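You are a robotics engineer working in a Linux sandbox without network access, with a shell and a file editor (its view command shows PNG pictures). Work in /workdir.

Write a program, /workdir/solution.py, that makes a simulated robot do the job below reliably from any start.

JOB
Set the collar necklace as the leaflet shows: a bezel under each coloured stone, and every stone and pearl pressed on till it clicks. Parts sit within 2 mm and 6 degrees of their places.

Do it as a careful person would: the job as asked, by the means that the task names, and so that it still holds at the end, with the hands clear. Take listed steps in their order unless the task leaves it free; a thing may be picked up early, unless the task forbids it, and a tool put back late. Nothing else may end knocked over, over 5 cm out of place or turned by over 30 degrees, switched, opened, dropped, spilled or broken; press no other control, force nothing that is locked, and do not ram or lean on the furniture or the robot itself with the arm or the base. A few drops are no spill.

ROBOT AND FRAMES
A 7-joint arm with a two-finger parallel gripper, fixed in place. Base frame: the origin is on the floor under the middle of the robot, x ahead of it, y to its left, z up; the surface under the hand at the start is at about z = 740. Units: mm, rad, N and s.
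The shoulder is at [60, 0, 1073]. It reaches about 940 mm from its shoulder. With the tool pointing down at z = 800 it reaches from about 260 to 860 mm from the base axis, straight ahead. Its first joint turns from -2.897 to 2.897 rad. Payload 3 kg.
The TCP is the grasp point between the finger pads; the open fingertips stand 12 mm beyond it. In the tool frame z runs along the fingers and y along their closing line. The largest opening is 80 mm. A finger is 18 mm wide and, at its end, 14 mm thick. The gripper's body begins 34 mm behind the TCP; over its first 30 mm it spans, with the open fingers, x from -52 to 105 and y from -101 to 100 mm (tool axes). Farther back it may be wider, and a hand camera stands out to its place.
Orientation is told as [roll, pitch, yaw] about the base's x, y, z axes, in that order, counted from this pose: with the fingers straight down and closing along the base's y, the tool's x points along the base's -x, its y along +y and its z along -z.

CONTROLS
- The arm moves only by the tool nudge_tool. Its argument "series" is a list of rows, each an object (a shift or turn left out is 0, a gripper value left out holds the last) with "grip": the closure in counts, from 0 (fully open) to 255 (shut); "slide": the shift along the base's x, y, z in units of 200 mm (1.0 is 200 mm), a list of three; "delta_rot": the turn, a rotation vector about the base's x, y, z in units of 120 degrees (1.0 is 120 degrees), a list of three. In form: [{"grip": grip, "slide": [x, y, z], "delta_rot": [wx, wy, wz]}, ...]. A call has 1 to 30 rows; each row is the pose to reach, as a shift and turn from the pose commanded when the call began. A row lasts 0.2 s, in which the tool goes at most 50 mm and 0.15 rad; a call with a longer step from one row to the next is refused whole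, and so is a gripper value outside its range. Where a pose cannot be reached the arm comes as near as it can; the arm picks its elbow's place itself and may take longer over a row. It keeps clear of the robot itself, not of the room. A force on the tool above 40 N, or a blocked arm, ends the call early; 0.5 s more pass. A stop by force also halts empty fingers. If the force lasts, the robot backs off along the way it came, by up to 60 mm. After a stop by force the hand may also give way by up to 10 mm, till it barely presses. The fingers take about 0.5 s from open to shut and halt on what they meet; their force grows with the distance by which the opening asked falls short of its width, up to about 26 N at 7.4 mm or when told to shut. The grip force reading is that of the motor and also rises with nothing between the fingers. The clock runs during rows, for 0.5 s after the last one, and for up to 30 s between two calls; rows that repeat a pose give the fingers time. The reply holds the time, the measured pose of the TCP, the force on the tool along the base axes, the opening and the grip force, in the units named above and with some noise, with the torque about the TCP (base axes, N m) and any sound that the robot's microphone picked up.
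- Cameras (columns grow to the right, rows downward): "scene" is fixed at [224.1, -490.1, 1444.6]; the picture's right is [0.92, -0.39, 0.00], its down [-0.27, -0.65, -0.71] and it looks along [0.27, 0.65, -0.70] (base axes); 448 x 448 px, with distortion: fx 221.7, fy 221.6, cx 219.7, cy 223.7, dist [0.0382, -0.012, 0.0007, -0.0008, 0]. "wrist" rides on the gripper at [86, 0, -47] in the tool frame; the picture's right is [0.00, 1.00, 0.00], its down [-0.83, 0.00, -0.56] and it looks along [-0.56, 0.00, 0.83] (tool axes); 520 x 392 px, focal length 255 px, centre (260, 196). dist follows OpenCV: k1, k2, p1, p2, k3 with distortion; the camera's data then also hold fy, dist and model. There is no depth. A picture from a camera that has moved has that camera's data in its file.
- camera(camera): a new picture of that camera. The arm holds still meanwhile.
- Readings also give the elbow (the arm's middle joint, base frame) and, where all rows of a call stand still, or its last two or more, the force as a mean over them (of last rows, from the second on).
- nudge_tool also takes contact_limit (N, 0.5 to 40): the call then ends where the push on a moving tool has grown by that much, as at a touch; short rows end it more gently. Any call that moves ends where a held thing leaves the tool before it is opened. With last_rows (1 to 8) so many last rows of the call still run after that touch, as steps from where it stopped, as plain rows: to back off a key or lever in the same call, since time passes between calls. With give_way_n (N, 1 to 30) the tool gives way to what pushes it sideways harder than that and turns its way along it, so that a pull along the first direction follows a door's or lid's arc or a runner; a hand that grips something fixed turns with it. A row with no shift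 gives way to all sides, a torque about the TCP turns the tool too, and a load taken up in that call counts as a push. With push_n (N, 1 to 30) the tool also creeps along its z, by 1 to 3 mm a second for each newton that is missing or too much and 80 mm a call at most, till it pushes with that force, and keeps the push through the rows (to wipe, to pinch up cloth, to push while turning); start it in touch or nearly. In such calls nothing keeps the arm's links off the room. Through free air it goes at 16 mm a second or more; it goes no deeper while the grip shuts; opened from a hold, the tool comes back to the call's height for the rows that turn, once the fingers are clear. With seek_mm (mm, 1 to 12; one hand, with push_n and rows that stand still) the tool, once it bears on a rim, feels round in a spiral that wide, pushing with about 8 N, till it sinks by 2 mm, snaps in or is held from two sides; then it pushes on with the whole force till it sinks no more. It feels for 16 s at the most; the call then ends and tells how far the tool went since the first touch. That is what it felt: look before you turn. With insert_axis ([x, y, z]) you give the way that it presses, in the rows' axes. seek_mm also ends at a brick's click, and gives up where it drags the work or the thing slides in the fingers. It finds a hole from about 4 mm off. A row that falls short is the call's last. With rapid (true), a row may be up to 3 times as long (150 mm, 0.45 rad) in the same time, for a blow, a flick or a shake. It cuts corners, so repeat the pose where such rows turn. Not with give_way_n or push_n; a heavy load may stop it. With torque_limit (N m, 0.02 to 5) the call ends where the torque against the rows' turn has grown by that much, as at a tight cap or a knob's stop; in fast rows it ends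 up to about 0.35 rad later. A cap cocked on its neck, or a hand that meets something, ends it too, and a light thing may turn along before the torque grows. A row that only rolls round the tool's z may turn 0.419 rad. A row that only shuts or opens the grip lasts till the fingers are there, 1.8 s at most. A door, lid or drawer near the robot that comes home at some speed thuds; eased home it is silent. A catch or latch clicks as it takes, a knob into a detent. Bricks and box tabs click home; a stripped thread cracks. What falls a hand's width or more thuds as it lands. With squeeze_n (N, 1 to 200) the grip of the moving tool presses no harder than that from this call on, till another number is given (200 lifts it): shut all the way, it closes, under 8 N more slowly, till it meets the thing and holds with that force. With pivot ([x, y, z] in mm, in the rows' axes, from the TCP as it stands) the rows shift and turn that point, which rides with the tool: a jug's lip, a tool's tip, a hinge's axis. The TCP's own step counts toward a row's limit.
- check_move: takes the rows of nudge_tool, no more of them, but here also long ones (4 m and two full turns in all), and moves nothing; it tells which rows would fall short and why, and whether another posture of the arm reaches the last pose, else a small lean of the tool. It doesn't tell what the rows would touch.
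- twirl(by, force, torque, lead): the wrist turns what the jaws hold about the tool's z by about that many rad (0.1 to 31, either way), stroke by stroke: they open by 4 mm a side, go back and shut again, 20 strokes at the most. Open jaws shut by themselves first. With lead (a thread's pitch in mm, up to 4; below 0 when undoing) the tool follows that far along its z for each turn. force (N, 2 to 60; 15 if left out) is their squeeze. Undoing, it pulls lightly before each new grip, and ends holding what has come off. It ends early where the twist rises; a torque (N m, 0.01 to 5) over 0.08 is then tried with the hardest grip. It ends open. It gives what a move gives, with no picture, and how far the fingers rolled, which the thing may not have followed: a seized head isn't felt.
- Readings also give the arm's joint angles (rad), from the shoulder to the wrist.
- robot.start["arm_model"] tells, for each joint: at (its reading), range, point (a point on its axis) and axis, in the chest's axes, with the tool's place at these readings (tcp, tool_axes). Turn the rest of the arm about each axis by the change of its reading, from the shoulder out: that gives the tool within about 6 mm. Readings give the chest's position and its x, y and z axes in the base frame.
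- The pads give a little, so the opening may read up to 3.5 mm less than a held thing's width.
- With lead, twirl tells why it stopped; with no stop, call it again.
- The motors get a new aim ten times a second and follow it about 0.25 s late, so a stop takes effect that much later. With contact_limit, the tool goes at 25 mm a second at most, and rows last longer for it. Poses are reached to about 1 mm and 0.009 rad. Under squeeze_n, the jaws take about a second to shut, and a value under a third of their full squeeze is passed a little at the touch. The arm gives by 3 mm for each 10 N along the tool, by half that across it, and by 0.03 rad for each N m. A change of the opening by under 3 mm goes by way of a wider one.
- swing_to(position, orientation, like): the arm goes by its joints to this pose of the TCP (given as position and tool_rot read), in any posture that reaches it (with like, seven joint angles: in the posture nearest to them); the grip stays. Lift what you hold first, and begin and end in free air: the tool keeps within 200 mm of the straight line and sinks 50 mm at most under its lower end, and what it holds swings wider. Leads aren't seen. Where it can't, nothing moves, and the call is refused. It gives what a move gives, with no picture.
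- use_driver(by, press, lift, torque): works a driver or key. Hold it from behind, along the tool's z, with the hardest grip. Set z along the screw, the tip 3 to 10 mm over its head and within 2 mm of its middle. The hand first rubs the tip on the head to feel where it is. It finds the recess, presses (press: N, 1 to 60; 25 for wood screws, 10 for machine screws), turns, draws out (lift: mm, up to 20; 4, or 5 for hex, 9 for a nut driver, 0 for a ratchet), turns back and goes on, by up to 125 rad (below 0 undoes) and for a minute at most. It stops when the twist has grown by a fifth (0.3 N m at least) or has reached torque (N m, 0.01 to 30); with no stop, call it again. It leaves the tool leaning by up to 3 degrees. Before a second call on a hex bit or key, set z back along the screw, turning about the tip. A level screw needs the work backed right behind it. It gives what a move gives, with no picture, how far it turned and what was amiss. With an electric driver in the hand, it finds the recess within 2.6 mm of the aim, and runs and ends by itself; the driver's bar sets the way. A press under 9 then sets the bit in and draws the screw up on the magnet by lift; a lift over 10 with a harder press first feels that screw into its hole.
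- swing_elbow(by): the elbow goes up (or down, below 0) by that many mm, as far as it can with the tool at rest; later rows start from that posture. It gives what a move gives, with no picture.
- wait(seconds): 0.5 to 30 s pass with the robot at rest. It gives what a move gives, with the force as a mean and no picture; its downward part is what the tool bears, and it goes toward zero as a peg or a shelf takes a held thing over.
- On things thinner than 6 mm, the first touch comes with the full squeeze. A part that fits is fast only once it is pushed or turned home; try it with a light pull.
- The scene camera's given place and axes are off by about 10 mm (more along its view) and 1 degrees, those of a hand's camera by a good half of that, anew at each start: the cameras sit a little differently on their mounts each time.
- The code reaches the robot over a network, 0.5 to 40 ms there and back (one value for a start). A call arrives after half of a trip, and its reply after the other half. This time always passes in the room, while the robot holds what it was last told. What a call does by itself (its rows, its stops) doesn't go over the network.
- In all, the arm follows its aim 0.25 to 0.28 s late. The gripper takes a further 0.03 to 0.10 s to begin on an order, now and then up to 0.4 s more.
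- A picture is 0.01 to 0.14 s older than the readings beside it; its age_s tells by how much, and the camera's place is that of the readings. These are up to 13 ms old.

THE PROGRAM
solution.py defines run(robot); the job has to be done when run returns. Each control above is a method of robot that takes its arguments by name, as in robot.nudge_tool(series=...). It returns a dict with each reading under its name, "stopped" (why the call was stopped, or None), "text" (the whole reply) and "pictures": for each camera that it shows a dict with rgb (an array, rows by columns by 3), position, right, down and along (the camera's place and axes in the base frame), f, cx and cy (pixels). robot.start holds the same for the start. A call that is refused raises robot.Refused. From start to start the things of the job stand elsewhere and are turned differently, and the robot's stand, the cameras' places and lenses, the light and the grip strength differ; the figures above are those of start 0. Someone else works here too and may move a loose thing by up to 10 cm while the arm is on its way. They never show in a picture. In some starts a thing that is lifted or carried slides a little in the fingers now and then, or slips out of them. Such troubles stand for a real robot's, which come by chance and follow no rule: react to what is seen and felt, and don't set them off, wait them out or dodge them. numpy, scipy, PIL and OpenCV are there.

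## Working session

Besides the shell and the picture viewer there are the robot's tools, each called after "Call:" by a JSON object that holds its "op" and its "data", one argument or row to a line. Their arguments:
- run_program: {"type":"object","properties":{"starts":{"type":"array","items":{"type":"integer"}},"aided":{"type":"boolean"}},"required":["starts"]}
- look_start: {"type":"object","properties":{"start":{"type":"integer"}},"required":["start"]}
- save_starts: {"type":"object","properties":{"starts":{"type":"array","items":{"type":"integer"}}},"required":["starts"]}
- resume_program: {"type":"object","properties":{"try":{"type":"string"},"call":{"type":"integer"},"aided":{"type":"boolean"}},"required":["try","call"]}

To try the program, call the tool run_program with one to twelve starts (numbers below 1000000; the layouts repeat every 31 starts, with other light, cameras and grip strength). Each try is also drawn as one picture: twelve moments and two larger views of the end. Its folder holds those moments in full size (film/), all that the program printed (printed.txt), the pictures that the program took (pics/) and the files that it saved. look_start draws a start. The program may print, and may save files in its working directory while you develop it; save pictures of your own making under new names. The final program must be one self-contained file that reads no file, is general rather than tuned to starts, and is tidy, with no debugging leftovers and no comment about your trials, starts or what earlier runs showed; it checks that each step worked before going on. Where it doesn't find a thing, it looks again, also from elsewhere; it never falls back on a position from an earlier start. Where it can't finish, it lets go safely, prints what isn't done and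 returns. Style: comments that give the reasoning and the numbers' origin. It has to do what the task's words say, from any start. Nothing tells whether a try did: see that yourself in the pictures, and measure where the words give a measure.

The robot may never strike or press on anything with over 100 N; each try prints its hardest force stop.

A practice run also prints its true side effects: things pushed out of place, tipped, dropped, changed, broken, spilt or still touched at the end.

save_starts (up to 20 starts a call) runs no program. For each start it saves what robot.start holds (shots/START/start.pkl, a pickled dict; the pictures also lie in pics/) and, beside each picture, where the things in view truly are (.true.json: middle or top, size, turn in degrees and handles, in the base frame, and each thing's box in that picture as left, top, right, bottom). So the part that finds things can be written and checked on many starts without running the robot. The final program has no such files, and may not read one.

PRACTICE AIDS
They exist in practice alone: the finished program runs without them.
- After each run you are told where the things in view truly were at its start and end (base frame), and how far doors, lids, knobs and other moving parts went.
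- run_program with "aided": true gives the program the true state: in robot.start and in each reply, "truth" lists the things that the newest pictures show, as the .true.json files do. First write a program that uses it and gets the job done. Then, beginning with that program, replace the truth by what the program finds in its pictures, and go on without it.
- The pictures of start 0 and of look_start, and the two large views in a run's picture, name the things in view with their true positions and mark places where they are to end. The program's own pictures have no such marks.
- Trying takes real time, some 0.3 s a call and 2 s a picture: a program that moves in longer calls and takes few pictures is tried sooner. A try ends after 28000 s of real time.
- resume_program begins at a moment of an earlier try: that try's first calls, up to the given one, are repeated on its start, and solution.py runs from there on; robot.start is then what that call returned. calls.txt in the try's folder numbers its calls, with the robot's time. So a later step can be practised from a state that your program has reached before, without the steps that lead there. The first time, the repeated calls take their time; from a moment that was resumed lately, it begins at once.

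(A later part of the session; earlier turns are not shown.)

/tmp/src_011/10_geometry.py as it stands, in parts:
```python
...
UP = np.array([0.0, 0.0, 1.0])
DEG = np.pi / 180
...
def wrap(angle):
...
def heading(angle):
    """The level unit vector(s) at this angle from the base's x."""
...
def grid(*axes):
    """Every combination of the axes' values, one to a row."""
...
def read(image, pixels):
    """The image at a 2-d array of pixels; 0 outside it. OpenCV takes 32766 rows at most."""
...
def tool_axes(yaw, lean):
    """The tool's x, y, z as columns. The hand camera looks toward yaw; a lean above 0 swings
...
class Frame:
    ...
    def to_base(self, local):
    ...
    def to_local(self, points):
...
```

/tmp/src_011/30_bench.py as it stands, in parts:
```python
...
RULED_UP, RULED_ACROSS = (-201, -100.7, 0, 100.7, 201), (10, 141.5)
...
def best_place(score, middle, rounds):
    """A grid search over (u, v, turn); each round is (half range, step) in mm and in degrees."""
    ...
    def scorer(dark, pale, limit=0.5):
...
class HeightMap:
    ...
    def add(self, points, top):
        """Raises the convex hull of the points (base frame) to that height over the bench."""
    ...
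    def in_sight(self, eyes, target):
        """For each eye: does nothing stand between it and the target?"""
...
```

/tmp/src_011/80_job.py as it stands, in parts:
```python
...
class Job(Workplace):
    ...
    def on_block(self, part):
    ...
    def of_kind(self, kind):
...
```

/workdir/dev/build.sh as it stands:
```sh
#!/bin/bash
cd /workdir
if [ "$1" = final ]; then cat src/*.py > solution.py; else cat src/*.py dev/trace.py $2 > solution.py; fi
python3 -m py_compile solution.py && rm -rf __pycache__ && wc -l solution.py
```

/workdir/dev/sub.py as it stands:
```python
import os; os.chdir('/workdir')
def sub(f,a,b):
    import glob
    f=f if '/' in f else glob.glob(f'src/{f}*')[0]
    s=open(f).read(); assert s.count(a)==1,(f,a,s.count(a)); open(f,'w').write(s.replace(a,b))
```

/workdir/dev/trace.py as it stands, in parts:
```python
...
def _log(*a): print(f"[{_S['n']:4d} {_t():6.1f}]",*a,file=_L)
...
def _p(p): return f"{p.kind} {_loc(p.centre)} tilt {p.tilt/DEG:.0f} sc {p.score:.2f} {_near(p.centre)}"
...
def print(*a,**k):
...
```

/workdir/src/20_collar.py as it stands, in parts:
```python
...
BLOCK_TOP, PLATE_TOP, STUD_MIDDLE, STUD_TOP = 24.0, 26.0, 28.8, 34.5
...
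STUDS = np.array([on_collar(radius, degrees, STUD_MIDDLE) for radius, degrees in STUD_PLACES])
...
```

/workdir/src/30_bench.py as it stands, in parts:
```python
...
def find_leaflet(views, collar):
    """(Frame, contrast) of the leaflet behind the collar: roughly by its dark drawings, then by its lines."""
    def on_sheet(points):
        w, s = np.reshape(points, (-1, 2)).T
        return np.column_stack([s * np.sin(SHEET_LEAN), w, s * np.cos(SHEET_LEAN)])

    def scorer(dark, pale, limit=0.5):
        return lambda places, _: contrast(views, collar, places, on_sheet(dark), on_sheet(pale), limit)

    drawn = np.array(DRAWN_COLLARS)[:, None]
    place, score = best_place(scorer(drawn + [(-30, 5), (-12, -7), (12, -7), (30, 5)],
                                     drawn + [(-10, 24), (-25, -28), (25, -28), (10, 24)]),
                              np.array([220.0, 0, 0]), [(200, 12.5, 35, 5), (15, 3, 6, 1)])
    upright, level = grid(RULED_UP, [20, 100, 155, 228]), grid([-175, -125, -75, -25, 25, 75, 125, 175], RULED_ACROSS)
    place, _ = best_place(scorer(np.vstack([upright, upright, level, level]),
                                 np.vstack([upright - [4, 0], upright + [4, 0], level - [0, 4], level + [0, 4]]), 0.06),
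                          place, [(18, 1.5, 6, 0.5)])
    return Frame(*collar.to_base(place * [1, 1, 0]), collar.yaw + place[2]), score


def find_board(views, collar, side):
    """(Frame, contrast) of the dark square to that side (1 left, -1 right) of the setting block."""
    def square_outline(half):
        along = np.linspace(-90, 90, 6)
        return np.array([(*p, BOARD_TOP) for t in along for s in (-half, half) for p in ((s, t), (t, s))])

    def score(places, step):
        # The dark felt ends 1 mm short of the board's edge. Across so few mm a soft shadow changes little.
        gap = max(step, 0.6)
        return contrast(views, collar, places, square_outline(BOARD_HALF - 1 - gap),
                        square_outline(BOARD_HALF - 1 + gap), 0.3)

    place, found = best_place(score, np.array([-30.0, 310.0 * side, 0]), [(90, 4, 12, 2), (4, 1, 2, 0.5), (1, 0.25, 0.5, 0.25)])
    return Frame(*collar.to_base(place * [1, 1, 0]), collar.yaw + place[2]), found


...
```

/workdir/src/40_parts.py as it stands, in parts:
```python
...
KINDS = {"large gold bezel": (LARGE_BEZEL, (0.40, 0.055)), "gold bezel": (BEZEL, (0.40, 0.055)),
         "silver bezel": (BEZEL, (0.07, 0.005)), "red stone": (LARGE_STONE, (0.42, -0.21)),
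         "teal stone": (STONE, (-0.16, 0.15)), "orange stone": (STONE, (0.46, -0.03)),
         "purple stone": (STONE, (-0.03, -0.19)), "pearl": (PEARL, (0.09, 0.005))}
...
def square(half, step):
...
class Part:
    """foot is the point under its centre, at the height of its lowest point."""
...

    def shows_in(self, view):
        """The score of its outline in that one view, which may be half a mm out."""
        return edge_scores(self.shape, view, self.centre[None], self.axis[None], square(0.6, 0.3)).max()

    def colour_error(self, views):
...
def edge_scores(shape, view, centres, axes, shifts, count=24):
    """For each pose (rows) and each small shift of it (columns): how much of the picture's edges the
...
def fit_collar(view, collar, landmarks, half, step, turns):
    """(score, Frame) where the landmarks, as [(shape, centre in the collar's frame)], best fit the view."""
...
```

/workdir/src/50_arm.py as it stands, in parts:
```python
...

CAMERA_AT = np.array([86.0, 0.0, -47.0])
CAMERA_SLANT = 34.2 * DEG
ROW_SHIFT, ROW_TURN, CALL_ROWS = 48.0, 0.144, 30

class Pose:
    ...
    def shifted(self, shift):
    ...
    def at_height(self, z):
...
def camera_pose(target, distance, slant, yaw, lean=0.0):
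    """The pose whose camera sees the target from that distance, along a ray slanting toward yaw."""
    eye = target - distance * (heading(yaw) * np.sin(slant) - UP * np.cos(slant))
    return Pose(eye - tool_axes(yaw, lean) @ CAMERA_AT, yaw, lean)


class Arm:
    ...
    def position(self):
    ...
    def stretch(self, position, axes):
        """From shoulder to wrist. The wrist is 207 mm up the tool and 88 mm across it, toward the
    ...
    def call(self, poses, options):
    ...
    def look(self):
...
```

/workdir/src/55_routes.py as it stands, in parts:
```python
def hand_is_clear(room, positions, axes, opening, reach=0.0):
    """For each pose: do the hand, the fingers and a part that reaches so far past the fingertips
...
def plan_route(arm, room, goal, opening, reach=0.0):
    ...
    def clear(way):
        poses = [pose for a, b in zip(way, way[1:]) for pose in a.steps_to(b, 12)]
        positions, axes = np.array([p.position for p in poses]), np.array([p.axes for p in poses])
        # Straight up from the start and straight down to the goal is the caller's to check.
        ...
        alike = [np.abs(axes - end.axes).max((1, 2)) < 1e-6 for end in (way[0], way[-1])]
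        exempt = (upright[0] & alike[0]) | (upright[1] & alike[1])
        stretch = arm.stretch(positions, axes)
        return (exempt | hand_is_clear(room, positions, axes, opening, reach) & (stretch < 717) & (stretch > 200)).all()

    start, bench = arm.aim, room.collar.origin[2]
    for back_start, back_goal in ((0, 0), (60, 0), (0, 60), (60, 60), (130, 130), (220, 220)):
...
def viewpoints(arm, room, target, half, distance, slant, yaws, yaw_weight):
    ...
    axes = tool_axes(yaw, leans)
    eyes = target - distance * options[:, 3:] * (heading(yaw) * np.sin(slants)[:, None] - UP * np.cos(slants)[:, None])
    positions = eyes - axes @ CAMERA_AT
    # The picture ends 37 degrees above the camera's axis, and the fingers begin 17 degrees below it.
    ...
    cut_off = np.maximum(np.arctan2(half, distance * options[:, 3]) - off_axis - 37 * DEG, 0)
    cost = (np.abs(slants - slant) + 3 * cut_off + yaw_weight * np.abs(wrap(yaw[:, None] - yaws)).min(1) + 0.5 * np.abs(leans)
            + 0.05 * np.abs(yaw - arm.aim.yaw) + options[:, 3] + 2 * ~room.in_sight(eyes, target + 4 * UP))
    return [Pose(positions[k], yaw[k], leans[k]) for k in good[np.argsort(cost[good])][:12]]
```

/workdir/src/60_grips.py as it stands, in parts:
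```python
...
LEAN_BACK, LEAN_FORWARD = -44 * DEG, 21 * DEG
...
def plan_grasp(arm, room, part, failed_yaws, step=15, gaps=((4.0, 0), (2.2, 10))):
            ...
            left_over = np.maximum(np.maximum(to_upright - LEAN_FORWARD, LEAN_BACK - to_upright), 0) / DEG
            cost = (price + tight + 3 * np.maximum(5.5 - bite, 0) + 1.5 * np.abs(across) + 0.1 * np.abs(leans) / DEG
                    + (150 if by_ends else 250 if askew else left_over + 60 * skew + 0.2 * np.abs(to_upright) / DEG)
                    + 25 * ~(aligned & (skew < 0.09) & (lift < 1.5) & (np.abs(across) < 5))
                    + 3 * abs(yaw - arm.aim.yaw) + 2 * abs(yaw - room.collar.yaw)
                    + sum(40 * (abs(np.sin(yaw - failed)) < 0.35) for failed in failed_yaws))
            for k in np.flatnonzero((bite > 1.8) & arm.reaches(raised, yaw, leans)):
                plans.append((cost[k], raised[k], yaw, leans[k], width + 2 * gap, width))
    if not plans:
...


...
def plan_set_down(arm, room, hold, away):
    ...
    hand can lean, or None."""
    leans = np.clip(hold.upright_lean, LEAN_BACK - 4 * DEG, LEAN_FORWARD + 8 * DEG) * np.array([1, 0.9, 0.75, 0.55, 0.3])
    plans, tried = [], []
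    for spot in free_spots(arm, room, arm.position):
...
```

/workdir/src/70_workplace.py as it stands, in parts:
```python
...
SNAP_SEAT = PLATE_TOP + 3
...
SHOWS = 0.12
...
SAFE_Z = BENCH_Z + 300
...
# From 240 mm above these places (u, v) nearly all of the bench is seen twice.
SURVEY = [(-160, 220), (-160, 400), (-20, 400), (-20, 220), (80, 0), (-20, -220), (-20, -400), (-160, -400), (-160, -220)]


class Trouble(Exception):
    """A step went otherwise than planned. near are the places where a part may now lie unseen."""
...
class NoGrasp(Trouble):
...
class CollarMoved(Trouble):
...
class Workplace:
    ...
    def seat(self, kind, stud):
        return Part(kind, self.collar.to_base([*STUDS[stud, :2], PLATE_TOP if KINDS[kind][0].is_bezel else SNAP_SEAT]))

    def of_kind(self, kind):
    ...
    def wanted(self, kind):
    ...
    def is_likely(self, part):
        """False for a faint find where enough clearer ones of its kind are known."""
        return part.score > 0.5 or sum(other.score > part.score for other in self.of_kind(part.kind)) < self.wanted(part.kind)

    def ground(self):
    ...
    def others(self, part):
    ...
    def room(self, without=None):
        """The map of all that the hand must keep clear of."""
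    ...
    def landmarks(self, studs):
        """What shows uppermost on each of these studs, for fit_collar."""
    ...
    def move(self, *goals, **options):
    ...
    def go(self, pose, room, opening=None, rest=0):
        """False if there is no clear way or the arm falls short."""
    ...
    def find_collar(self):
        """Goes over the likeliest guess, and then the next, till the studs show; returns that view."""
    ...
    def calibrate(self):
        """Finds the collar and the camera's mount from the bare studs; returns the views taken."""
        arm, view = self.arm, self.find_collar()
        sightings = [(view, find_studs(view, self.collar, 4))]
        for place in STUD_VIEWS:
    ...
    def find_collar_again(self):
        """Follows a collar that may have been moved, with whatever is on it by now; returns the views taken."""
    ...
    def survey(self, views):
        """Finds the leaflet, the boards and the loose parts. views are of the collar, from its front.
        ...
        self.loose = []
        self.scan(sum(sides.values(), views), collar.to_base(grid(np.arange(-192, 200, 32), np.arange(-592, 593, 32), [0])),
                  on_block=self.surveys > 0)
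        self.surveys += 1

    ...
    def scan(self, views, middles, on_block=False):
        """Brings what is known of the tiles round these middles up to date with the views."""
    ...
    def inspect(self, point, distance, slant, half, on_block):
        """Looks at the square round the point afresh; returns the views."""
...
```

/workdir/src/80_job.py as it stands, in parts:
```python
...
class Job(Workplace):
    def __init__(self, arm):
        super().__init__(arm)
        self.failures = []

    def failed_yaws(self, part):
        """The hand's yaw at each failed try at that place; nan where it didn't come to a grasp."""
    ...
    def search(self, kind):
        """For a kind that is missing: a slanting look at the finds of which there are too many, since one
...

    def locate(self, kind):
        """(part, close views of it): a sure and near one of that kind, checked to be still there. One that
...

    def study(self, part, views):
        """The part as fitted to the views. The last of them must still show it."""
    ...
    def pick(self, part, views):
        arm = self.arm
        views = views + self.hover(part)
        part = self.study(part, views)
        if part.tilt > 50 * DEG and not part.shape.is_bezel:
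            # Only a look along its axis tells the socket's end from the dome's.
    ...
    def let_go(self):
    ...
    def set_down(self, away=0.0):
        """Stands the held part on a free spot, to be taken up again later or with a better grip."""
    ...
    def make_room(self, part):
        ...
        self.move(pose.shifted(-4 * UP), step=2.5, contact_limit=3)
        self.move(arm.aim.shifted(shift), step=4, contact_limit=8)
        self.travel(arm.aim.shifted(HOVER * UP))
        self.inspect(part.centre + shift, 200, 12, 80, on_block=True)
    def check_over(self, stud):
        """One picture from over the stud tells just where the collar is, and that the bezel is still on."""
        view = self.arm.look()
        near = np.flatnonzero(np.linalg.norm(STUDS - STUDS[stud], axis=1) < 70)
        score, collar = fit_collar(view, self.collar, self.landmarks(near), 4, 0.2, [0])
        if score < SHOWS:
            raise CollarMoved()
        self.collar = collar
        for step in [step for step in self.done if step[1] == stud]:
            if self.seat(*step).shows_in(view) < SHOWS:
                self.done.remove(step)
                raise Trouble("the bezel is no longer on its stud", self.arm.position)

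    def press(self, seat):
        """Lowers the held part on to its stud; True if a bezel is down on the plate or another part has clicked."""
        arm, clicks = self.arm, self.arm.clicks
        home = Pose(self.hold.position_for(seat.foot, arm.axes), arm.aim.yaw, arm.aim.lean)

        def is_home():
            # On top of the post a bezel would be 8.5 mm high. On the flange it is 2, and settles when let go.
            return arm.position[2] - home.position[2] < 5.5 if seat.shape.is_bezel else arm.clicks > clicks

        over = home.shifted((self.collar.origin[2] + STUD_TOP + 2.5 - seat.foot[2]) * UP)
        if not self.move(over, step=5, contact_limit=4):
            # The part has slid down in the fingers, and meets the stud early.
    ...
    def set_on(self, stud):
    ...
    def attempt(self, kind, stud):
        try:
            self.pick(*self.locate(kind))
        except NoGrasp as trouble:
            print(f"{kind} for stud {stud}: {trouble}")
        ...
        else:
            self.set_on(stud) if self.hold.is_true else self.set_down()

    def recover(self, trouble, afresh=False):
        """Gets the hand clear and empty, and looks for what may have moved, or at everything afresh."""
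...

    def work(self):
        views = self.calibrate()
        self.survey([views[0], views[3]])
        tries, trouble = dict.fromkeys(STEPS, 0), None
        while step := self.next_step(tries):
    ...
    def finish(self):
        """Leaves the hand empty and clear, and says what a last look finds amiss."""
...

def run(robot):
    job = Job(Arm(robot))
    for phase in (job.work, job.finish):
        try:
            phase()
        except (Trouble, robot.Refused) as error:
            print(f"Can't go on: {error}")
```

```bash
cd /workdir; grep -h -A1 "  over " runs/01[1235]_start*/log.txt | grep collar | awk '{for(i=1;i<=NF;i++) if($i=="collar") print $(i+1)}' | sort -n | head -8 | tr '\n' ' '; cat > /tmp/e.py <<'E'
exec(open('/workdir/dev/sub.py').read())
sub('40','''    def shows_in(self, view):
        """The score of its outline in that one view, which may be half a mm out."""
        return edge_scores(self.shape, view, self.centre[None], self.axis[None], square(0.6, 0.3)).max()
''','''    def shows_in(self, view, slack=0.6):
        """The score of its outline in that one view, which may be so many mm out."""
        return edge_scores(self.shape, view, self.centre[None], self.axis[None], square(slack, 0.3)).max()
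''')
s=open('src/80_job.py').read()
a=s.index('    def locate(self, kind):'); b=s.index('    def study(self')
s=s[:a]+'''    def choose(self, kind):
        """A sure and near part of that kind. But first whatever has fallen on the block, as it may be in the way."""
        parts = [part for part in self.others(None)
                 if self.on_block(part) and part.score > 0.3 and len(self.failed_yaws(part)) < 6]
        if not parts and not self.of_kind(kind):
            self.search(kind)
        parts = parts or self.of_kind(kind)
        if not parts:
            raise Trouble("none was found")
        return min(parts, key=lambda part: np.linalg.norm(part.centre - self.arm.position) / 1000
                   - 3 * min(part.score, 0.5) + len(self.failed_yaws(part)))

    def locate(self, chosen):
        """(part, close views of it), if it is still where it was seen."""
        views = self.inspect(chosen.centre, 150, 12, 48, self.on_block(chosen))
        for part in self.of_kind(chosen.kind):
            if views and np.linalg.norm(part.centre - chosen.centre) < 20:
                return part, views
        self.failures.append((chosen.centre, np.nan))
        raise Trouble(f"the {chosen.kind} is not where it was seen", chosen.centre)

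'''+s[b:]
open('src/80_job.py','w').write(s)
sub('80','''            self.pick(*self.locate(kind))
''','''            self.pick(*self.locate(self.choose(kind)))
''')
sub('80','''        else:
            self.set_on(stud) if self.hold.is_true else self.set_down()
''','''            return
        if self.hold.kind == kind and self.hold.is_true:
            self.set_on(stud)
            self.failures = []
        else:
            self.set_down()
''')
sub('80','''        """One picture from over the stud tells just where the collar is, and that the bezel is still on."""
        view = self.arm.look()
        near = np.flatnonzero(np.linalg.norm(STUDS - STUDS[stud], axis=1) < 70)
        score, collar = fit_collar(view, self.collar, self.landmarks(near), 4, 0.2, [0])
        if score < SHOWS:
            raise CollarMoved()
        self.collar = collar
        for step in [step for step in self.done if step[1] == stud]:
            if self.seat(*step).shows_in(view) < SHOWS:
                self.done.remove(step)
                raise Trouble("the bezel is no longer on its stud", self.arm.position)
''','''        """One picture from over the stud tells just where the collar is, and that the bezel is still on.
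        The hand's shadow may be all that is wrong, so a doubt that a good look has settled is not raised again."""
        view = self.arm.look()
        near = np.flatnonzero(np.linalg.norm(STUDS - STUDS[stud], axis=1) < 70)
        score, collar = fit_collar(view, self.collar, self.landmarks(near), 4, 0.2, [0])
        if score >= SHOWS:
            self.collar = collar
        elif stud not in self.doubted:
            self.doubted.add(stud)
            raise CollarMoved()
        for step in [step for step in self.done if step[1] == stud and step not in self.doubted]:
            if self.seat(*step).shows_in(view, 1.5) < SHOWS:
                self.doubted.add(step)
                self.done.remove(step)
                raise Trouble("the bezel doesn't show on its stud", self.arm.position)
''')
sub('80','''        self.failures = []

    def failed_yaws''','''        self.failures, self.doubted = [], set()

    def failed_yaws''')
sub('80','''            # On top of the post a bezel would be 8.5 mm high. On the flange it is 2, and settles when let go.
            return arm.position[2] - home.position[2] < 5.5 if seat.shape.is_bezel else arm.clicks > clicks
''','''            # On top of the post a bezel would be 8.5 mm high. On the flange it is 2, and settles when let go.
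            # A click from 10 mm up would be that of another part, lying under this one.
            height = arm.position[2] - home.position[2]
            return height < 5.5 if seat.shape.is_bezel else arm.clicks > clicks and height < 10
''')
sub('80','''        self.move(arm.aim.shifted(shift), step=4, contact_limit=8)
''','''        self.move(arm.aim.shifted(shift), step=5, push_n=4, give_way_n=8)
''')
E
python3 /tmp/e.py; cat dev/stress.py > /tmp/stress2.py; cat >> /tmp/stress2.py <<'E'
TRIES=12
_plan_for=Job.plan_for; _make_room=Job.make_room; _dragged=set()
def _pf(s,part):
    if s.on_block(part) and len(s.done) not in _dragged and np.linalg.norm((s.collar.to_local(part.centre)-STUDS)[:,:2],axis=1).min()>part.shape.radius:
        _dragged.add(len(s.done)); _log('FORCE DRAG',_p(part)); raise NoGrasp(part)
    return _plan_for(s,part)
def _mr(s,part):
    keep=s.others; first=[True]
    def o(p):
        if first: first.pop(); return []
        return keep(p)
    s.others=o
    try: _make_room(s,part)
    finally: del s.others
    for q in s.of_kind(part.kind):
        if np.linalg.norm(q.centre-part.centre)<120: _log('AFTER DRAG',round(np.linalg.norm(q.centre-part.centre)),_p(q))
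Job.plan_for=_pf; Job.make_room=_mr
E
dev/build.sh x /tmp/stress2.py
```

```text
0.02 0.15 0.16 0.18 0.21 0.23 0.23 0.24 1799 solution.py
```

Call:
{"op": "run_program", "data": {
  "starts": [36,45,33],
  "aided": true
}}

```text
start 36: the program ran to its end; ended at 1482 s after 807 calls; force stops 0; side effects: none; picture: runs/016_start36/film.png
truly, at the start (base frame, mm): bezel middle [636.0, 214.0, 750.0], turned 72.0 degrees; bezel middle [797.0, 278.0, 748.0], turned -56.0 degrees; bezel middle [96.0, 710.0, 744.0], turned -142.0 degrees; large bezel middle [719.0, 173.0, 750.0], turned -168.0 degrees; bezel middle [746.0, 81.0, 744.0], turned -52.0 degrees; bezel middle [168.0, 578.0, 744.0], turned 111.0 degrees; bezel middle [805.0, 346.0, 744.0], turned -113.0 degrees; snap stone middle [404.0, 736.0, 749.0], turned 51.0 degrees; snap stone middle [232.0, 803.0, 749.0], turned -94.0 degrees; snap stone middle [413.0, 669.0, 749.0], turned 166.0 degrees; large snap stone middle [525.0, 227.0, 751.0], turned -70.0 degrees; snap stone middle [682.0, 235.0, 755.0], turned -136.0 degrees; snap stone middle [381.0, 639.0, 755.0], turned -1.0 degrees; snap stone middle [882.0, 253.0, 749.0], turned -121.0 degrees; snap pearl middle [331.0, 636.0, 753.0], turned 100.0 degrees; snap pearl middle [433.0, 585.0, 747.0], turned 15.0 degrees
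truly, at the end (base frame, mm): bezel middle [552.0, 358.0, 770.0], turned 23.0 degrees; bezel middle [402.0, 458.0, 770.0], turned -47.0 degrees; bezel middle [411.0, 417.0, 770.0], turned 169.0 degrees; large bezel middle [435.0, 383.0, 770.0], turned 152.0 degrees; bezel middle [469.0, 360.0, 770.0], turned 38.0 degrees; bezel middle [511.0, 351.0, 770.0], turned 112.0 degrees; bezel middle [407.0, 498.0, 770.0], turned -63.0 degrees; snap stone middle [551.0, 358.0, 778.0], turned 50.0 degrees; snap stone middle [401.0, 458.0, 778.0], turned 174.0 degrees; snap stone middle [411.0, 417.0, 778.0], turned -127.0 degrees; large snap stone middle [435.0, 383.0, 779.0], turned -72.0 degrees; snap stone middle [469.0, 360.0, 778.0], turned -175.0 degrees; snap stone middle [510.0, 351.0, 778.0], turned -18.0 degrees; snap stone middle [407.0, 499.0, 778.0], turned -121.0 degrees; snap pearl middle [434.0, 474.0, 776.0], turned 78.0 degrees; snap pearl middle [476.0, 392.0, 776.0], turned 100.0 degrees
gold bezel for stud 5: the part slipped out of the fingers
red stone for stud 3: the part slipped out of the fingers
red stone for stud 3: the fingers can't take it where it lies
teal stone for stud 2: the part slipped out of the fingers
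teal stone for stud 4: the fingers shut to 21 mm, not 17
orange stone for stud 1: the part slipped out of the fingers
orange stone for stud 1: the fingers can't take it where it lies
orange stone for stud 5: the part slipped out of the fingers
orange stone for stud 5: the fingers can't take it where it lies
pearl for stud 7: the part slipped out of the fingers
pearl for stud 7: the fingers can't take it where it lies
pearl for stud 8: the part slipped out of the fingers
pearl for stud 9: the part slipped out of the fingers
pearl for stud 9: the fingers can't take it where it lies
pearl for stud 9: this grip leaves no room at the stud
18 of 18 parts are set.
wall 2395 sim 1482.0

start 45: the program ran to its end; ended at 1268 s after 710 calls; force stops 1, the hardest at 40 N; side effects: none; picture: runs/016_start45/film.png
truly, at the start (base frame, mm): bezel middle [638.0, 127.0, 748.0], turned 83.0 degrees; bezel middle [678.0, 424.0, 744.0], turned 180.0 degrees; bezel middle [282.0, 792.0, 750.0], turned 33.0 degrees; large bezel middle [653.0, 245.0, 750.0], turned 27.0 degrees; bezel middle [716.0, 326.0, 750.0], turned 162.0 degrees; bezel middle [72.0, 687.0, 744.0], turned 23.0 degrees; bezel middle [569.0, 209.0, 750.0], turned -41.0 degrees; snap stone middle [161.0, 771.0, 749.0], turned 8.0 degrees; snap stone middle [226.0, 481.0, 749.0], turned -101.0 degrees; snap stone middle [547.0, 571.0, 749.0], turned -128.0 degrees; large snap stone middle [783.0, 202.0, 749.0], turned -146.0 degrees; snap stone middle [790.0, 290.0, 751.0], turned -64.0 degrees; snap stone middle [357.0, 698.0, 755.0], turned 54.0 degrees; snap stone middle [449.0, 279.0, 749.0], turned 80.0 degrees; snap pearl middle [733.0, 163.0, 747.0], turned -21.0 degrees
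truly, at the end (base frame, mm): bezel middle [433.0, 395.0, 770.0], turned 142.0 degrees; bezel middle [475.0, 385.0, 770.0], turned 167.0 degrees; bezel middle [517.0, 393.0, 770.0], turned -17.0 degrees; large bezel middle [399.0, 419.0, 770.0], turned 53.0 degrees; bezel middle [372.0, 534.0, 770.0], turned -149.0 degrees; bezel middle [366.0, 494.0, 770.0], turned 23.0 degrees; bezel middle [375.0, 453.0, 770.0], turned 23.0 degrees; snap stone middle [372.0, 535.0, 778.0], turned 8.0 degrees; snap stone middle [475.0, 386.0, 778.0], turned -36.0 degrees; snap stone middle [434.0, 395.0, 778.0], turned 124.0 degrees; large snap stone middle [399.0, 418.0, 779.0], turned -135.0 degrees; snap stone middle [375.0, 453.0, 778.0], turned -69.0 degrees; snap stone middle [366.0, 493.0, 778.0], turned 93.0 degrees; snap stone middle [516.0, 393.0, 778.0], turned 81.0 degrees; snap pearl middle [398.0, 510.0, 776.0], turned -90.0 degrees; snap pearl middle [441.0, 427.0, 776.0], turned -130.0 degrees
large gold bezel for stud 3: the part slipped out of the fingers
large gold bezel for stud 3: the fingers can't take it where it lies
large gold bezel for stud 3: the large gold bezel is not where it was seen
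gold bezel for stud 1: the part slipped out of the fingers
gold bezel for stud 1: the fingers can't take it where it lies
gold bezel for stud 5: the part slipped out of the fingers
gold bezel for stud 5: the fingers can't take it where it lies
silver bezel for stud 2: the part slipped out of the fingers
silver bezel for stud 4: the part slipped out of the fingers
silver bezel for stud 4: the fingers can't take it where it lies
red stone for stud 3: the part slipped out of the fingers
teal stone for stud 2: the part slipped out of the fingers
teal stone for stud 2: the fingers can't take it where it lies
teal stone for stud 4: the part slipped out of the fingers
teal stone for stud 4: the fingers can't take it where it lies
orange stone for stud 1: the part slipped out of the fingers
orange stone for stud 1: the fingers can't take it where it lies
pearl for stud 8: the part slipped out of the fingers
18 of 18 parts are set.
wall 1830 sim 1267.9

start 33: the program ran to its end; ended at 1299 s after 744 calls; force stops 1, the hardest at 40 N; side effects: none; picture: runs/016_start33/film.png
truly, at the start (base frame, mm): bezel middle [436.0, 229.0, 744.0], turned -134.0 degrees; bezel middle [496.0, 153.0, 744.0], turned 48.0 degrees; bezel middle [277.0, 800.0, 744.0], turned 60.0 degrees; large bezel middle [586.0, 155.0, 750.0], turned -23.0 degrees; bezel middle [604.0, 85.0, 747.0], turned 22.0 degrees; bezel middle [145.0, 523.0, 744.0], turned 19.0 degrees; bezel middle [843.0, 244.0, 744.0], turned -23.0 degrees; snap stone middle [221.0, 630.0, 755.0], turned -79.0 degrees; snap stone middle [337.0, 585.0, 752.0], turned 95.0 degrees; snap stone middle [317.0, 758.0, 749.0], turned -108.0 degrees; large snap stone middle [795.0, 131.0, 749.0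], turned 159.0 degrees; snap stone middle [684.0, 173.0, 755.0], turned 25.0 degrees; snap stone middle [261.0, 697.0, 755.0], turned -176.0 degrees; snap stone middle [634.0, 422.0, 749.0], turned -21.0 degrees; snap pearl middle [635.0, 259.0, 753.0], turned -55.0 degrees; snap pearl middle [114.0, 612.0, 753.0], turned -151.0 degrees
truly, at the end (base frame, mm): bezel middle [481.0, 358.0, 770.0], turned 116.0 degrees; bezel middle [331.0, 458.0, 770.0], turned 45.0 degrees; bezel middle [341.0, 417.0, 770.0], turned 42.0 degrees; large bezel middle [365.0, 383.0, 770.0], turned -34.0 degrees; bezel middle [399.0, 360.0, 770.0], turned 62.0 degrees; bezel middle [440.0, 350.0, 770.0], turned 64.0 degrees; bezel middle [336.0, 500.0, 770.0], turned 143.0 degrees; snap stone middle [481.0, 358.0, 778.0], turned -78.0 degrees; snap stone middle [330.0, 458.0, 778.0], turned -69.0 degrees; snap stone middle [399.0, 360.0, 778.0], turned -146.0 degrees; large snap stone middle [364.0, 383.0, 779.0], turned 165.0 degrees; snap stone middle [340.0, 417.0, 778.0], turned 70.0 degrees; snap stone middle [439.0, 351.0, 778.0], turned 169.0 degrees; snap stone middle [336.0, 499.0, 778.0], turned -23.0 degrees; snap pearl middle [405.0, 392.0, 776.0], turned -45.0 degrees; snap pearl middle [372.0, 424.0, 776.0], turned -151.0 degrees
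large gold bezel for stud 3: the part slipped out of the fingers
gold bezel for stud 1: the part slipped out of the fingers
gold bezel for stud 1: the fingers can't take it where it lies
gold bezel for stud 5: the part slipped out of the fingers
silver bezel for stud 0: the part slipped out of the fingers
silver bezel for stud 0: the fingers can't take it where it lies
silver bezel for stud 4: the part slipped out of the fingers
silver bezel for stud 6: the part slipped out of the fingers
red stone for stud 3: the part slipped out of the fingers
teal stone for stud 4: the part slipped out of the fingers
orange stone for stud 1: the part slipped out of the fingers
orange stone for stud 1: the fingers can't take it where it lies
orange stone for stud 5: the part slipped out of the fingers
purple stone for stud 6: the part slipped out of the fingers
purple stone for stud 6: the fingers can't take it where it lies
pearl for stud 7: the part slipped out of the fingers
pearl for stud 7: the fingers can't take it where it lies
pearl for stud 8: it is no longer there
pearl for stud 10: the part slipped out of the fingers
18 of 18 parts are set.
wall 1934 sim 1299.1
```

```bash
cd /workdir; grep -h "AFTER DRAG" runs/016_start*/log.txt | sed 's/TRUE.*//' | cut -c26-90 | paste - - ; grep -h -i -B4 -A1 "40 N\|above\|exceed" runs/016_start*/log.txt | cut -c1-260; grep -B4 -A3 "shut to 21" runs/016_start36/log.txt | cut -c1-200; grep -h -A1 "  over " runs/01[1235]_start*/log.txt -H | grep "collar 0.02"
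```

```text
12 gold bezel [-98.3, -63.5, 33.5] tilt 18 sc 0.93 	29 silver bezel [-104.7, -103.4, 28.1] tilt 3 sc 1.05 
22 orange stone [-22.7, 105.2, 34.9] tilt 2 sc 0.77 	89 orange stone [12.8, 158.9, 11.9] tilt 26 sc 0.71 
12 purple stone [0.3, 31.8, 32.7] tilt 1 sc 0.49 	25 pearl [-62.6, -38.7, 34.5] tilt 175 sc 0.88 
5 red stone [-131.0, -42.7, 35.6] tilt 3 sc 0.40 	18 orange stone [-46.2, 24.3, 36.5] tilt 0 sc 0.54 
48 orange stone [-93.2, 172.1, 16.1] tilt 93 sc 0.84 	13 pearl [-30.9, -18.4, 33.4] tilt 7 sc 0.67 
22 pearl [-109.0, -91.5, 32.9] tilt 3 sc 0.82 	27 large gold bezel [-120.4, -71.2, 27.5] tilt 0 sc 0.92 
13 gold bezel [-65.0, -71.6, 30.6] tilt 5 sc 0.95 	12 gold bezel [-90.6, 119.1, 28.3] tilt 4 sc 0.56 
16 silver bezel [-127.2, -75.8, 28.0] tilt 2 sc 0.77 	16 teal stone [-31.8, -13.1, 35.3] tilt 5 sc 0.47 
12 teal stone [-61.9, -65.4, 35.9] tilt 89 sc 0.69 	44 orange stone [-129.8, -88.4, 34.1] tilt 93 sc 0.65 
[ 570  997.9]   grasp  ('[0.8, 50.7, 45.7] yaw 0 lean -0', 8.0)
[ 570  997.9]   drag 2.0 ('[-3.9, 21.1, 55.4] yaw 0 lean 0', array([ 5., 30.,  0.]))
[ 572 1004.1]    call {'contact_limit': 4} pos [-4.1, 21.1, 65.0] F [0.0, 0.3, -0.7] w 0.0 24.4 heard None | None
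[ 573 1004.8]    call {'contact_limit': 3} pos [-2.8, 21.5, 53.8] F [0.1, -0.4, 0.1] w 0.0 24.6 heard None | stopped in row 6: CONTACT
[ 574 1006.9]    call {'push_n': 4, 'give_way_n': 8} pos [-0.5, 41.7, 53.8] F [-0.4, -0.3, 0.4] w 0.0 0.0 heard None | stopped in row 6: the force on the tool passed its limit at 40 N (the readings are from after the stop); the commanded pose is now the measur
[ 577 1011.4]   inspect [0.7, 50.7, 34.9] 200 1 cpu 5.4 [('purple stone', 0.49, 1)]
--
[ 139  272.0]   grasp  ('[-84.5, 137.1, 40.6] yaw 0 lean 1', 8.0)
[ 139  272.0]   drag 1.5 ('[-88.7, 107.4, 46.1] yaw 0 lean 0', array([ 4., 30.,  0.]))
[ 141  276.8]    call {'contact_limit': 4} pos [-88.1, 107.3, 55.6] F [0.9, -0.2, 0.2] w 0.4 23.8 heard None | None
[ 142  277.6]    call {'contact_limit': 3} pos [-89.2, 106.6, 46.1] F [0.7, 0.3, -0.5] w 0.4 23.4 heard None | stopped in row 6: CONTACT
[ 143  279.4]    call {'push_n': 4, 'give_way_n': 8} pos [-87.7, 117.4, 44.2] F [0.6, 0.7, 0.5] w 0.4 0.0 heard None | stopped in row 4: the force on the tool passed its limit at 40 N (the readings are from after the stop); the commanded pose is now the measur
[ 146  283.7]   inspect [-84.4, 137.1, 30.0] 200 1 cpu 5.4 [('orange stone', 0.67, 1), ('gold bezel', 0.56, 4), ('pearl', 0.7, 90)]
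[ 297  521.8]   study teal stone [23.5, 156.0, 15.8] tilt 90 sc 0.25 TRUE snap stone d=[-2.9, 0.3, -1.8] tilt=60 z=[739.0, 768.0] 3
[ 297  521.8]   grasp  ('[23.5, 156.0, 21.8] yaw 90 lean 0', 8.0)
[ 299  525.5]    call {'contact_limit': 4} pos [23.1, 155.8, 42.4] F [-0.2, -0.6, 0.0] w 25.1 0.1 heard None | None
[ 300  526.2]    call {'contact_limit': 4} pos [24.6, 155.5, 21.9] F [-0.3, 0.2, 0.4] w 25.1 0.1 heard None | None
[ 302  530.3] !! teal stone for stud 4: the fingers shut to 21 mm, not 17
[ 305  535.3]   inspect [23.5, 156.0, 0.0] 250 1 cpu 10.7 [('pearl', 0.98, 1), ('orange stone', 0.8, 2), ('teal stone', 0.49, 120), ('pearl', 0.23, 90)]
[ 305  535.3] == teal stone 4
[ 307  547.3]   inspect [25.5, 158.2, 11.1] 150 1 cpu 1.4 [('orange stone', 0.86, 3), ('teal stone', 0.38, 82)]
runs/012_start12/log.txt-[ 305  582.9]   collar 0.02 [-1.   2.1] 0.0
```

```bash
cd /workdir; cat > src/00_doc.py <<'E'
"""Sets the collar necklace: seven bezels, a coloured stone on each, and four pearls, in the leaflet's order.

1. The collar is found, and its eleven bare studs serve to calibrate the hand camera on its mount.
2. The bench is surveyed. The leaflet, the bead boards and the parts go into a height map, against which
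   every grasp and every route is checked.
3. Each part is looked at again from close by, where a model of its outline gives its place and tilt. It is
   taken along its axis; one that lies too far over is first stood up on a free spot.
4. Over the stud one more picture checks the collar's place. A stone or pearl is pressed till it clicks; a
   bezel is laid on, and a picture checks that it lies flat.
5. A part that slips, has been moved or doesn't go on is looked for, and its step is tried again.

Lengths are in mm and angles in rad, unless a name or a comment says degrees.
"""
E
cat > /tmp/e.py <<'E'
exec(open('/workdir/dev/sub.py').read())
sub('80','''        self.move(arm.aim.shifted(shift), step=5, push_n=4, give_way_n=8)
''','''        # Aimed 1.5 mm too deep, the arm bears on the part with about 5 N, and sinks no farther if it escapes.
        bearing = arm.aim.shifted(-1.5 * UP)
        self.move(bearing, bearing.shifted(shift), step=4, contact_limit=12)
''')
sub('80','''    def work(self):
        views = self.calibrate()
        self.survey([views[0], views[3]])
        tries,''','''    def get_ready(self):
        for _ in range(3):
            try:
                views = self.calibrate()
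                self.survey([views[0], views[3]])
                return
            except Trouble as trouble:
                print(f"Looking again: {trouble}")
        raise Trouble("the workplace could not be made out")

    def work(self):
        self.get_ready()
        tries,''')
sub('70','''        arm, view = self.arm, self.find_collar()
''','''        arm = self.arm
        arm.mount = np.zeros(6)
        view = self.find_collar()
''')
sub('80','''    for phase in (job.work, job.finish):
        try:
            phase()
        except (Trouble, robot.Refused) as error:
            print(f"Can't go on: {error}")
''','''    for phase in (job.work, job.finish):
        # Whatever ends the work, the hand must still be left empty and clear.
        try:
            phase()
        except Exception as error:
            print(f"Can't go on: {error!r}")
''')
E
python3 /tmp/e.py; awk 'length>118{print FILENAME":"FNR": "length}' src/*.py; sed -n '/def finish/,/^def run/p' src/80_job.py | head -3
```

```text
src/30_bench.py:56: 120
src/30_bench.py:73: 128
src/55_routes.py:24: 120
src/55_routes.py:45: 119
src/55_routes.py:52: 126
src/60_grips.py:138: 121
src/70_workplace.py:23: 122
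src/70_workplace.py:55: 119
src/70_workplace.py:65: 126
src/70_workplace.py:198: 124
    def finish(self):
        """Leaves the hand empty and clear, and says what a last look finds amiss."""
        if self.hold:
```

```bash
cd /workdir; cat > /tmp/e.py <<'E'
exec(open('/workdir/dev/sub.py').read())
sub('30','''    upright, level = grid(RULED_UP, [20, 100, 155, 228]), grid([-175, -125, -75, -25, 25, 75, 125, 175], RULED_ACROSS)
    place, _ = best_place(scorer(np.vstack([upright, upright, level, level]),
                                 np.vstack([upright - [4, 0], upright + [4, 0], level - [0, 4], level + [0, 4]]), 0.06),
                          place, [(18, 1.5, 6, 0.5)])
''','''    upright, level = grid(RULED_UP, [20, 100, 155, 228]), grid(np.arange(-175, 176, 50), RULED_ACROSS)
    lines = np.vstack([upright, upright, level, level])
    beside = np.vstack([upright - [4, 0], upright + [4, 0], level - [0, 4], level + [0, 4]])
    place, _ = best_place(scorer(lines, beside, 0.06), place, [(18, 1.5, 6, 0.5)])
''')
sub('30','''    place, found = best_place(score, np.array([-30.0, 310.0 * side, 0]), [(90, 4, 12, 2), (4, 1, 2, 0.5), (1, 0.25, 0.5, 0.25)])
''','''    # The search runs outward from where a board would touch the block.
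    place, found = best_place(score, np.array([-30.0, 310.0 * side, 0]),
                              [(90, 4, 12, 2), (4, 1, 2, 0.5), (1, 0.25, 0.5, 0.25)])
''')
sub('55','''        stretch = arm.stretch(positions, axes)
        return (exempt | hand_is_clear(room, positions, axes, opening, reach) & (stretch < 717) & (stretch > 200)).all()
''','''        stretch = arm.stretch(positions, axes)
        reached = (stretch < 717) & (stretch > 200)
        return (exempt | reached & hand_is_clear(room, positions, axes, opening, reach)).all()
''')
sub('55','''    eyes = target - distance * options[:, 3:] * (heading(yaw) * np.sin(slants)[:, None] - UP * np.cos(slants)[:, None])
''','''    eyes = target - distance * options[:, 3:] * tool_axes(yaw, slants)[..., 2]
''')
sub('55','''    cost = (np.abs(slants - slant) + 3 * cut_off + yaw_weight * np.abs(wrap(yaw[:, None] - yaws)).min(1) + 0.5 * np.abs(leans)
            + 0.05 * np.abs(yaw - arm.aim.yaw) + options[:, 3] + 2 * ~room.in_sight(eyes, target + 4 * UP))
''','''    off_wish = np.abs(slants - slant) + yaw_weight * np.abs(wrap(yaw[:, None] - yaws)).min(1) + options[:, 3]
    effort = 0.5 * np.abs(leans) + 0.05 * np.abs(yaw - arm.aim.yaw)
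    cost = off_wish + effort + 3 * cut_off + 2 * ~room.in_sight(eyes, target + 4 * UP)
''')
sub('50','''    eye = target - distance * (heading(yaw) * np.sin(slant) - UP * np.cos(slant))
''','''    eye = target - distance * tool_axes(yaw, slant)[:, 2]
''')
sub('50','''CAMERA_AT = np.array([86.0, 0.0, -47.0])
CAMERA_SLANT = 34.2 * DEG
ROW_SHIFT''','''# The hand camera's stated place in the tool's axes, and the angle of its view to the fingers.
CAMERA_AT = np.array([86.0, 0.0, -47.0])
CAMERA_SLANT = 34.2 * DEG
# Just inside the limits of nudge_tool: 50 mm and 0.15 rad a row, 30 rows a call.
ROW_SHIFT''')
sub('60','''    leans = np.clip(hold.upright_lean, LEAN_BACK - 4 * DEG, LEAN_FORWARD + 8 * DEG) * np.array([1, 0.9, 0.75, 0.55, 0.3])
''','''    # The part keeps the fingertips off the bench, so the hand may lean a little farther than when empty.
    utmost = np.clip(hold.upright_lean, LEAN_BACK - 4 * DEG, LEAN_FORWARD + 8 * DEG)
    leans = utmost * np.array([1, 0.9, 0.75, 0.55, 0.3])
''')
sub('60','''            cost = (price + tight + 3 * np.maximum(5.5 - bite, 0) + 1.5 * np.abs(across) + 0.1 * np.abs(leans) / DEG
                    + (150 if by_ends else 250 if askew else left_over + 60 * skew + 0.2 * np.abs(to_upright) / DEG)
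                    + 25 * ~(aligned & (skew < 0.09) & (lift < 1.5) & (np.abs(across) < 5))
                    + 3 * abs(yaw - arm.aim.yaw) + 2 * abs(yaw - room.collar.yaw)
                    + sum(40 * (abs(np.sin(yaw - failed)) < 0.35) for failed in failed_yaws))
''','''            tilt = 150 if by_ends else 250 if askew else left_over + 60 * skew + 0.2 * np.abs(to_upright) / DEG
            regrasp = 25 * ~(aligned & (skew < 0.09) & (lift < 1.5) & (np.abs(across) < 5))
            risk = (price + tight + 3 * np.maximum(5.5 - bite, 0) + 1.5 * np.abs(across)
                    + sum(40 * (abs(np.sin(yaw - failed)) < 0.35) for failed in failed_yaws))
            effort = 0.1 * np.abs(leans) / DEG + 3 * abs(yaw - arm.aim.yaw) + 2 * abs(yaw - room.collar.yaw)
            cost = tilt + regrasp + risk + effort
''')
sub('70','''SURVEY = [(-160, 220), (-160, 400), (-20, 400), (-20, 220), (80, 0), (-20, -220), (-20, -400), (-160, -400), (-160, -220)]
''','''SURVEY = [(-160, 220), (-160, 400), (-20, 400), (-20, 220), (80, 0),
          (-20, -220), (-20, -400), (-160, -400), (-160, -220)]
''')
sub('70','''        return Part(kind, self.collar.to_base([*STUDS[stud, :2], PLATE_TOP if KINDS[kind][0].is_bezel else SNAP_SEAT]))
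''','''        height = PLATE_TOP if KINDS[kind][0].is_bezel else SNAP_SEAT
        return Part(kind, self.collar.to_base([*STUDS[stud, :2], height]))
''')
sub('70','''        return part.score > 0.5 or sum(other.score > part.score for other in self.of_kind(part.kind)) < self.wanted(part.kind)
''','''        clearer = sum(other.score > part.score for other in self.of_kind(part.kind))
        return part.score > 0.5 or clearer < self.wanted(part.kind)
''')
sub('70','''        self.scan(sum(sides.values(), views), collar.to_base(grid(np.arange(-192, 200, 32), np.arange(-592, 593, 32), [0])),
                  on_block=self.surveys > 0)
''','''        whole_bench = collar.to_base(grid(np.arange(-192, 200, 32), np.arange(-592, 593, 32), [0]))
        self.scan(sum(sides.values(), views), whole_bench, on_block=self.surveys > 0)
''')
s=open('src/80_job.py').read()
a=s.index('    def finish(self):'); b=s.index('def run(robot)')
s=s[:a]+'''    def finish(self):
        """Says what isn't done, leaves the hand empty and clear, and checks the work in a last look."""
        for kind, stud in (step for step in STEPS if step not in self.done):
            print(f"Not done: {kind} on stud {stud}.")
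        print(f"{len(self.done)} of {len(STEPS)} parts are set.")
        if self.hold:
            self.move(self.arm.aim.at_height(self.collar.origin[2]), step=4, contact_limit=3)
            self.let_go()
        views = self.find_collar_again() if self.done else []
        self.move(self.arm.aim.at_height(max(self.arm.position[2], SAFE_Z)))
        uppermost = {stud: self.seat(kind, stud) for kind, stud in self.done}
        for stud, seat in uppermost.items():
            if max(seat.shows_in(view) for view in views) - seat.colour_error(views) < SHOWS:
                print(f"The last look doesn't confirm the {seat.kind} on stud {stud}.")


'''+s[b:]
open('src/80_job.py','w').write(s)
E
python3 /tmp/e.py; awk 'length>119{print FILENAME":"FNR": "length}' src/*.py; dev/build.sh x /tmp/stress2.py; cp -r src /tmp/src_017
```

```text
1836 solution.py
```

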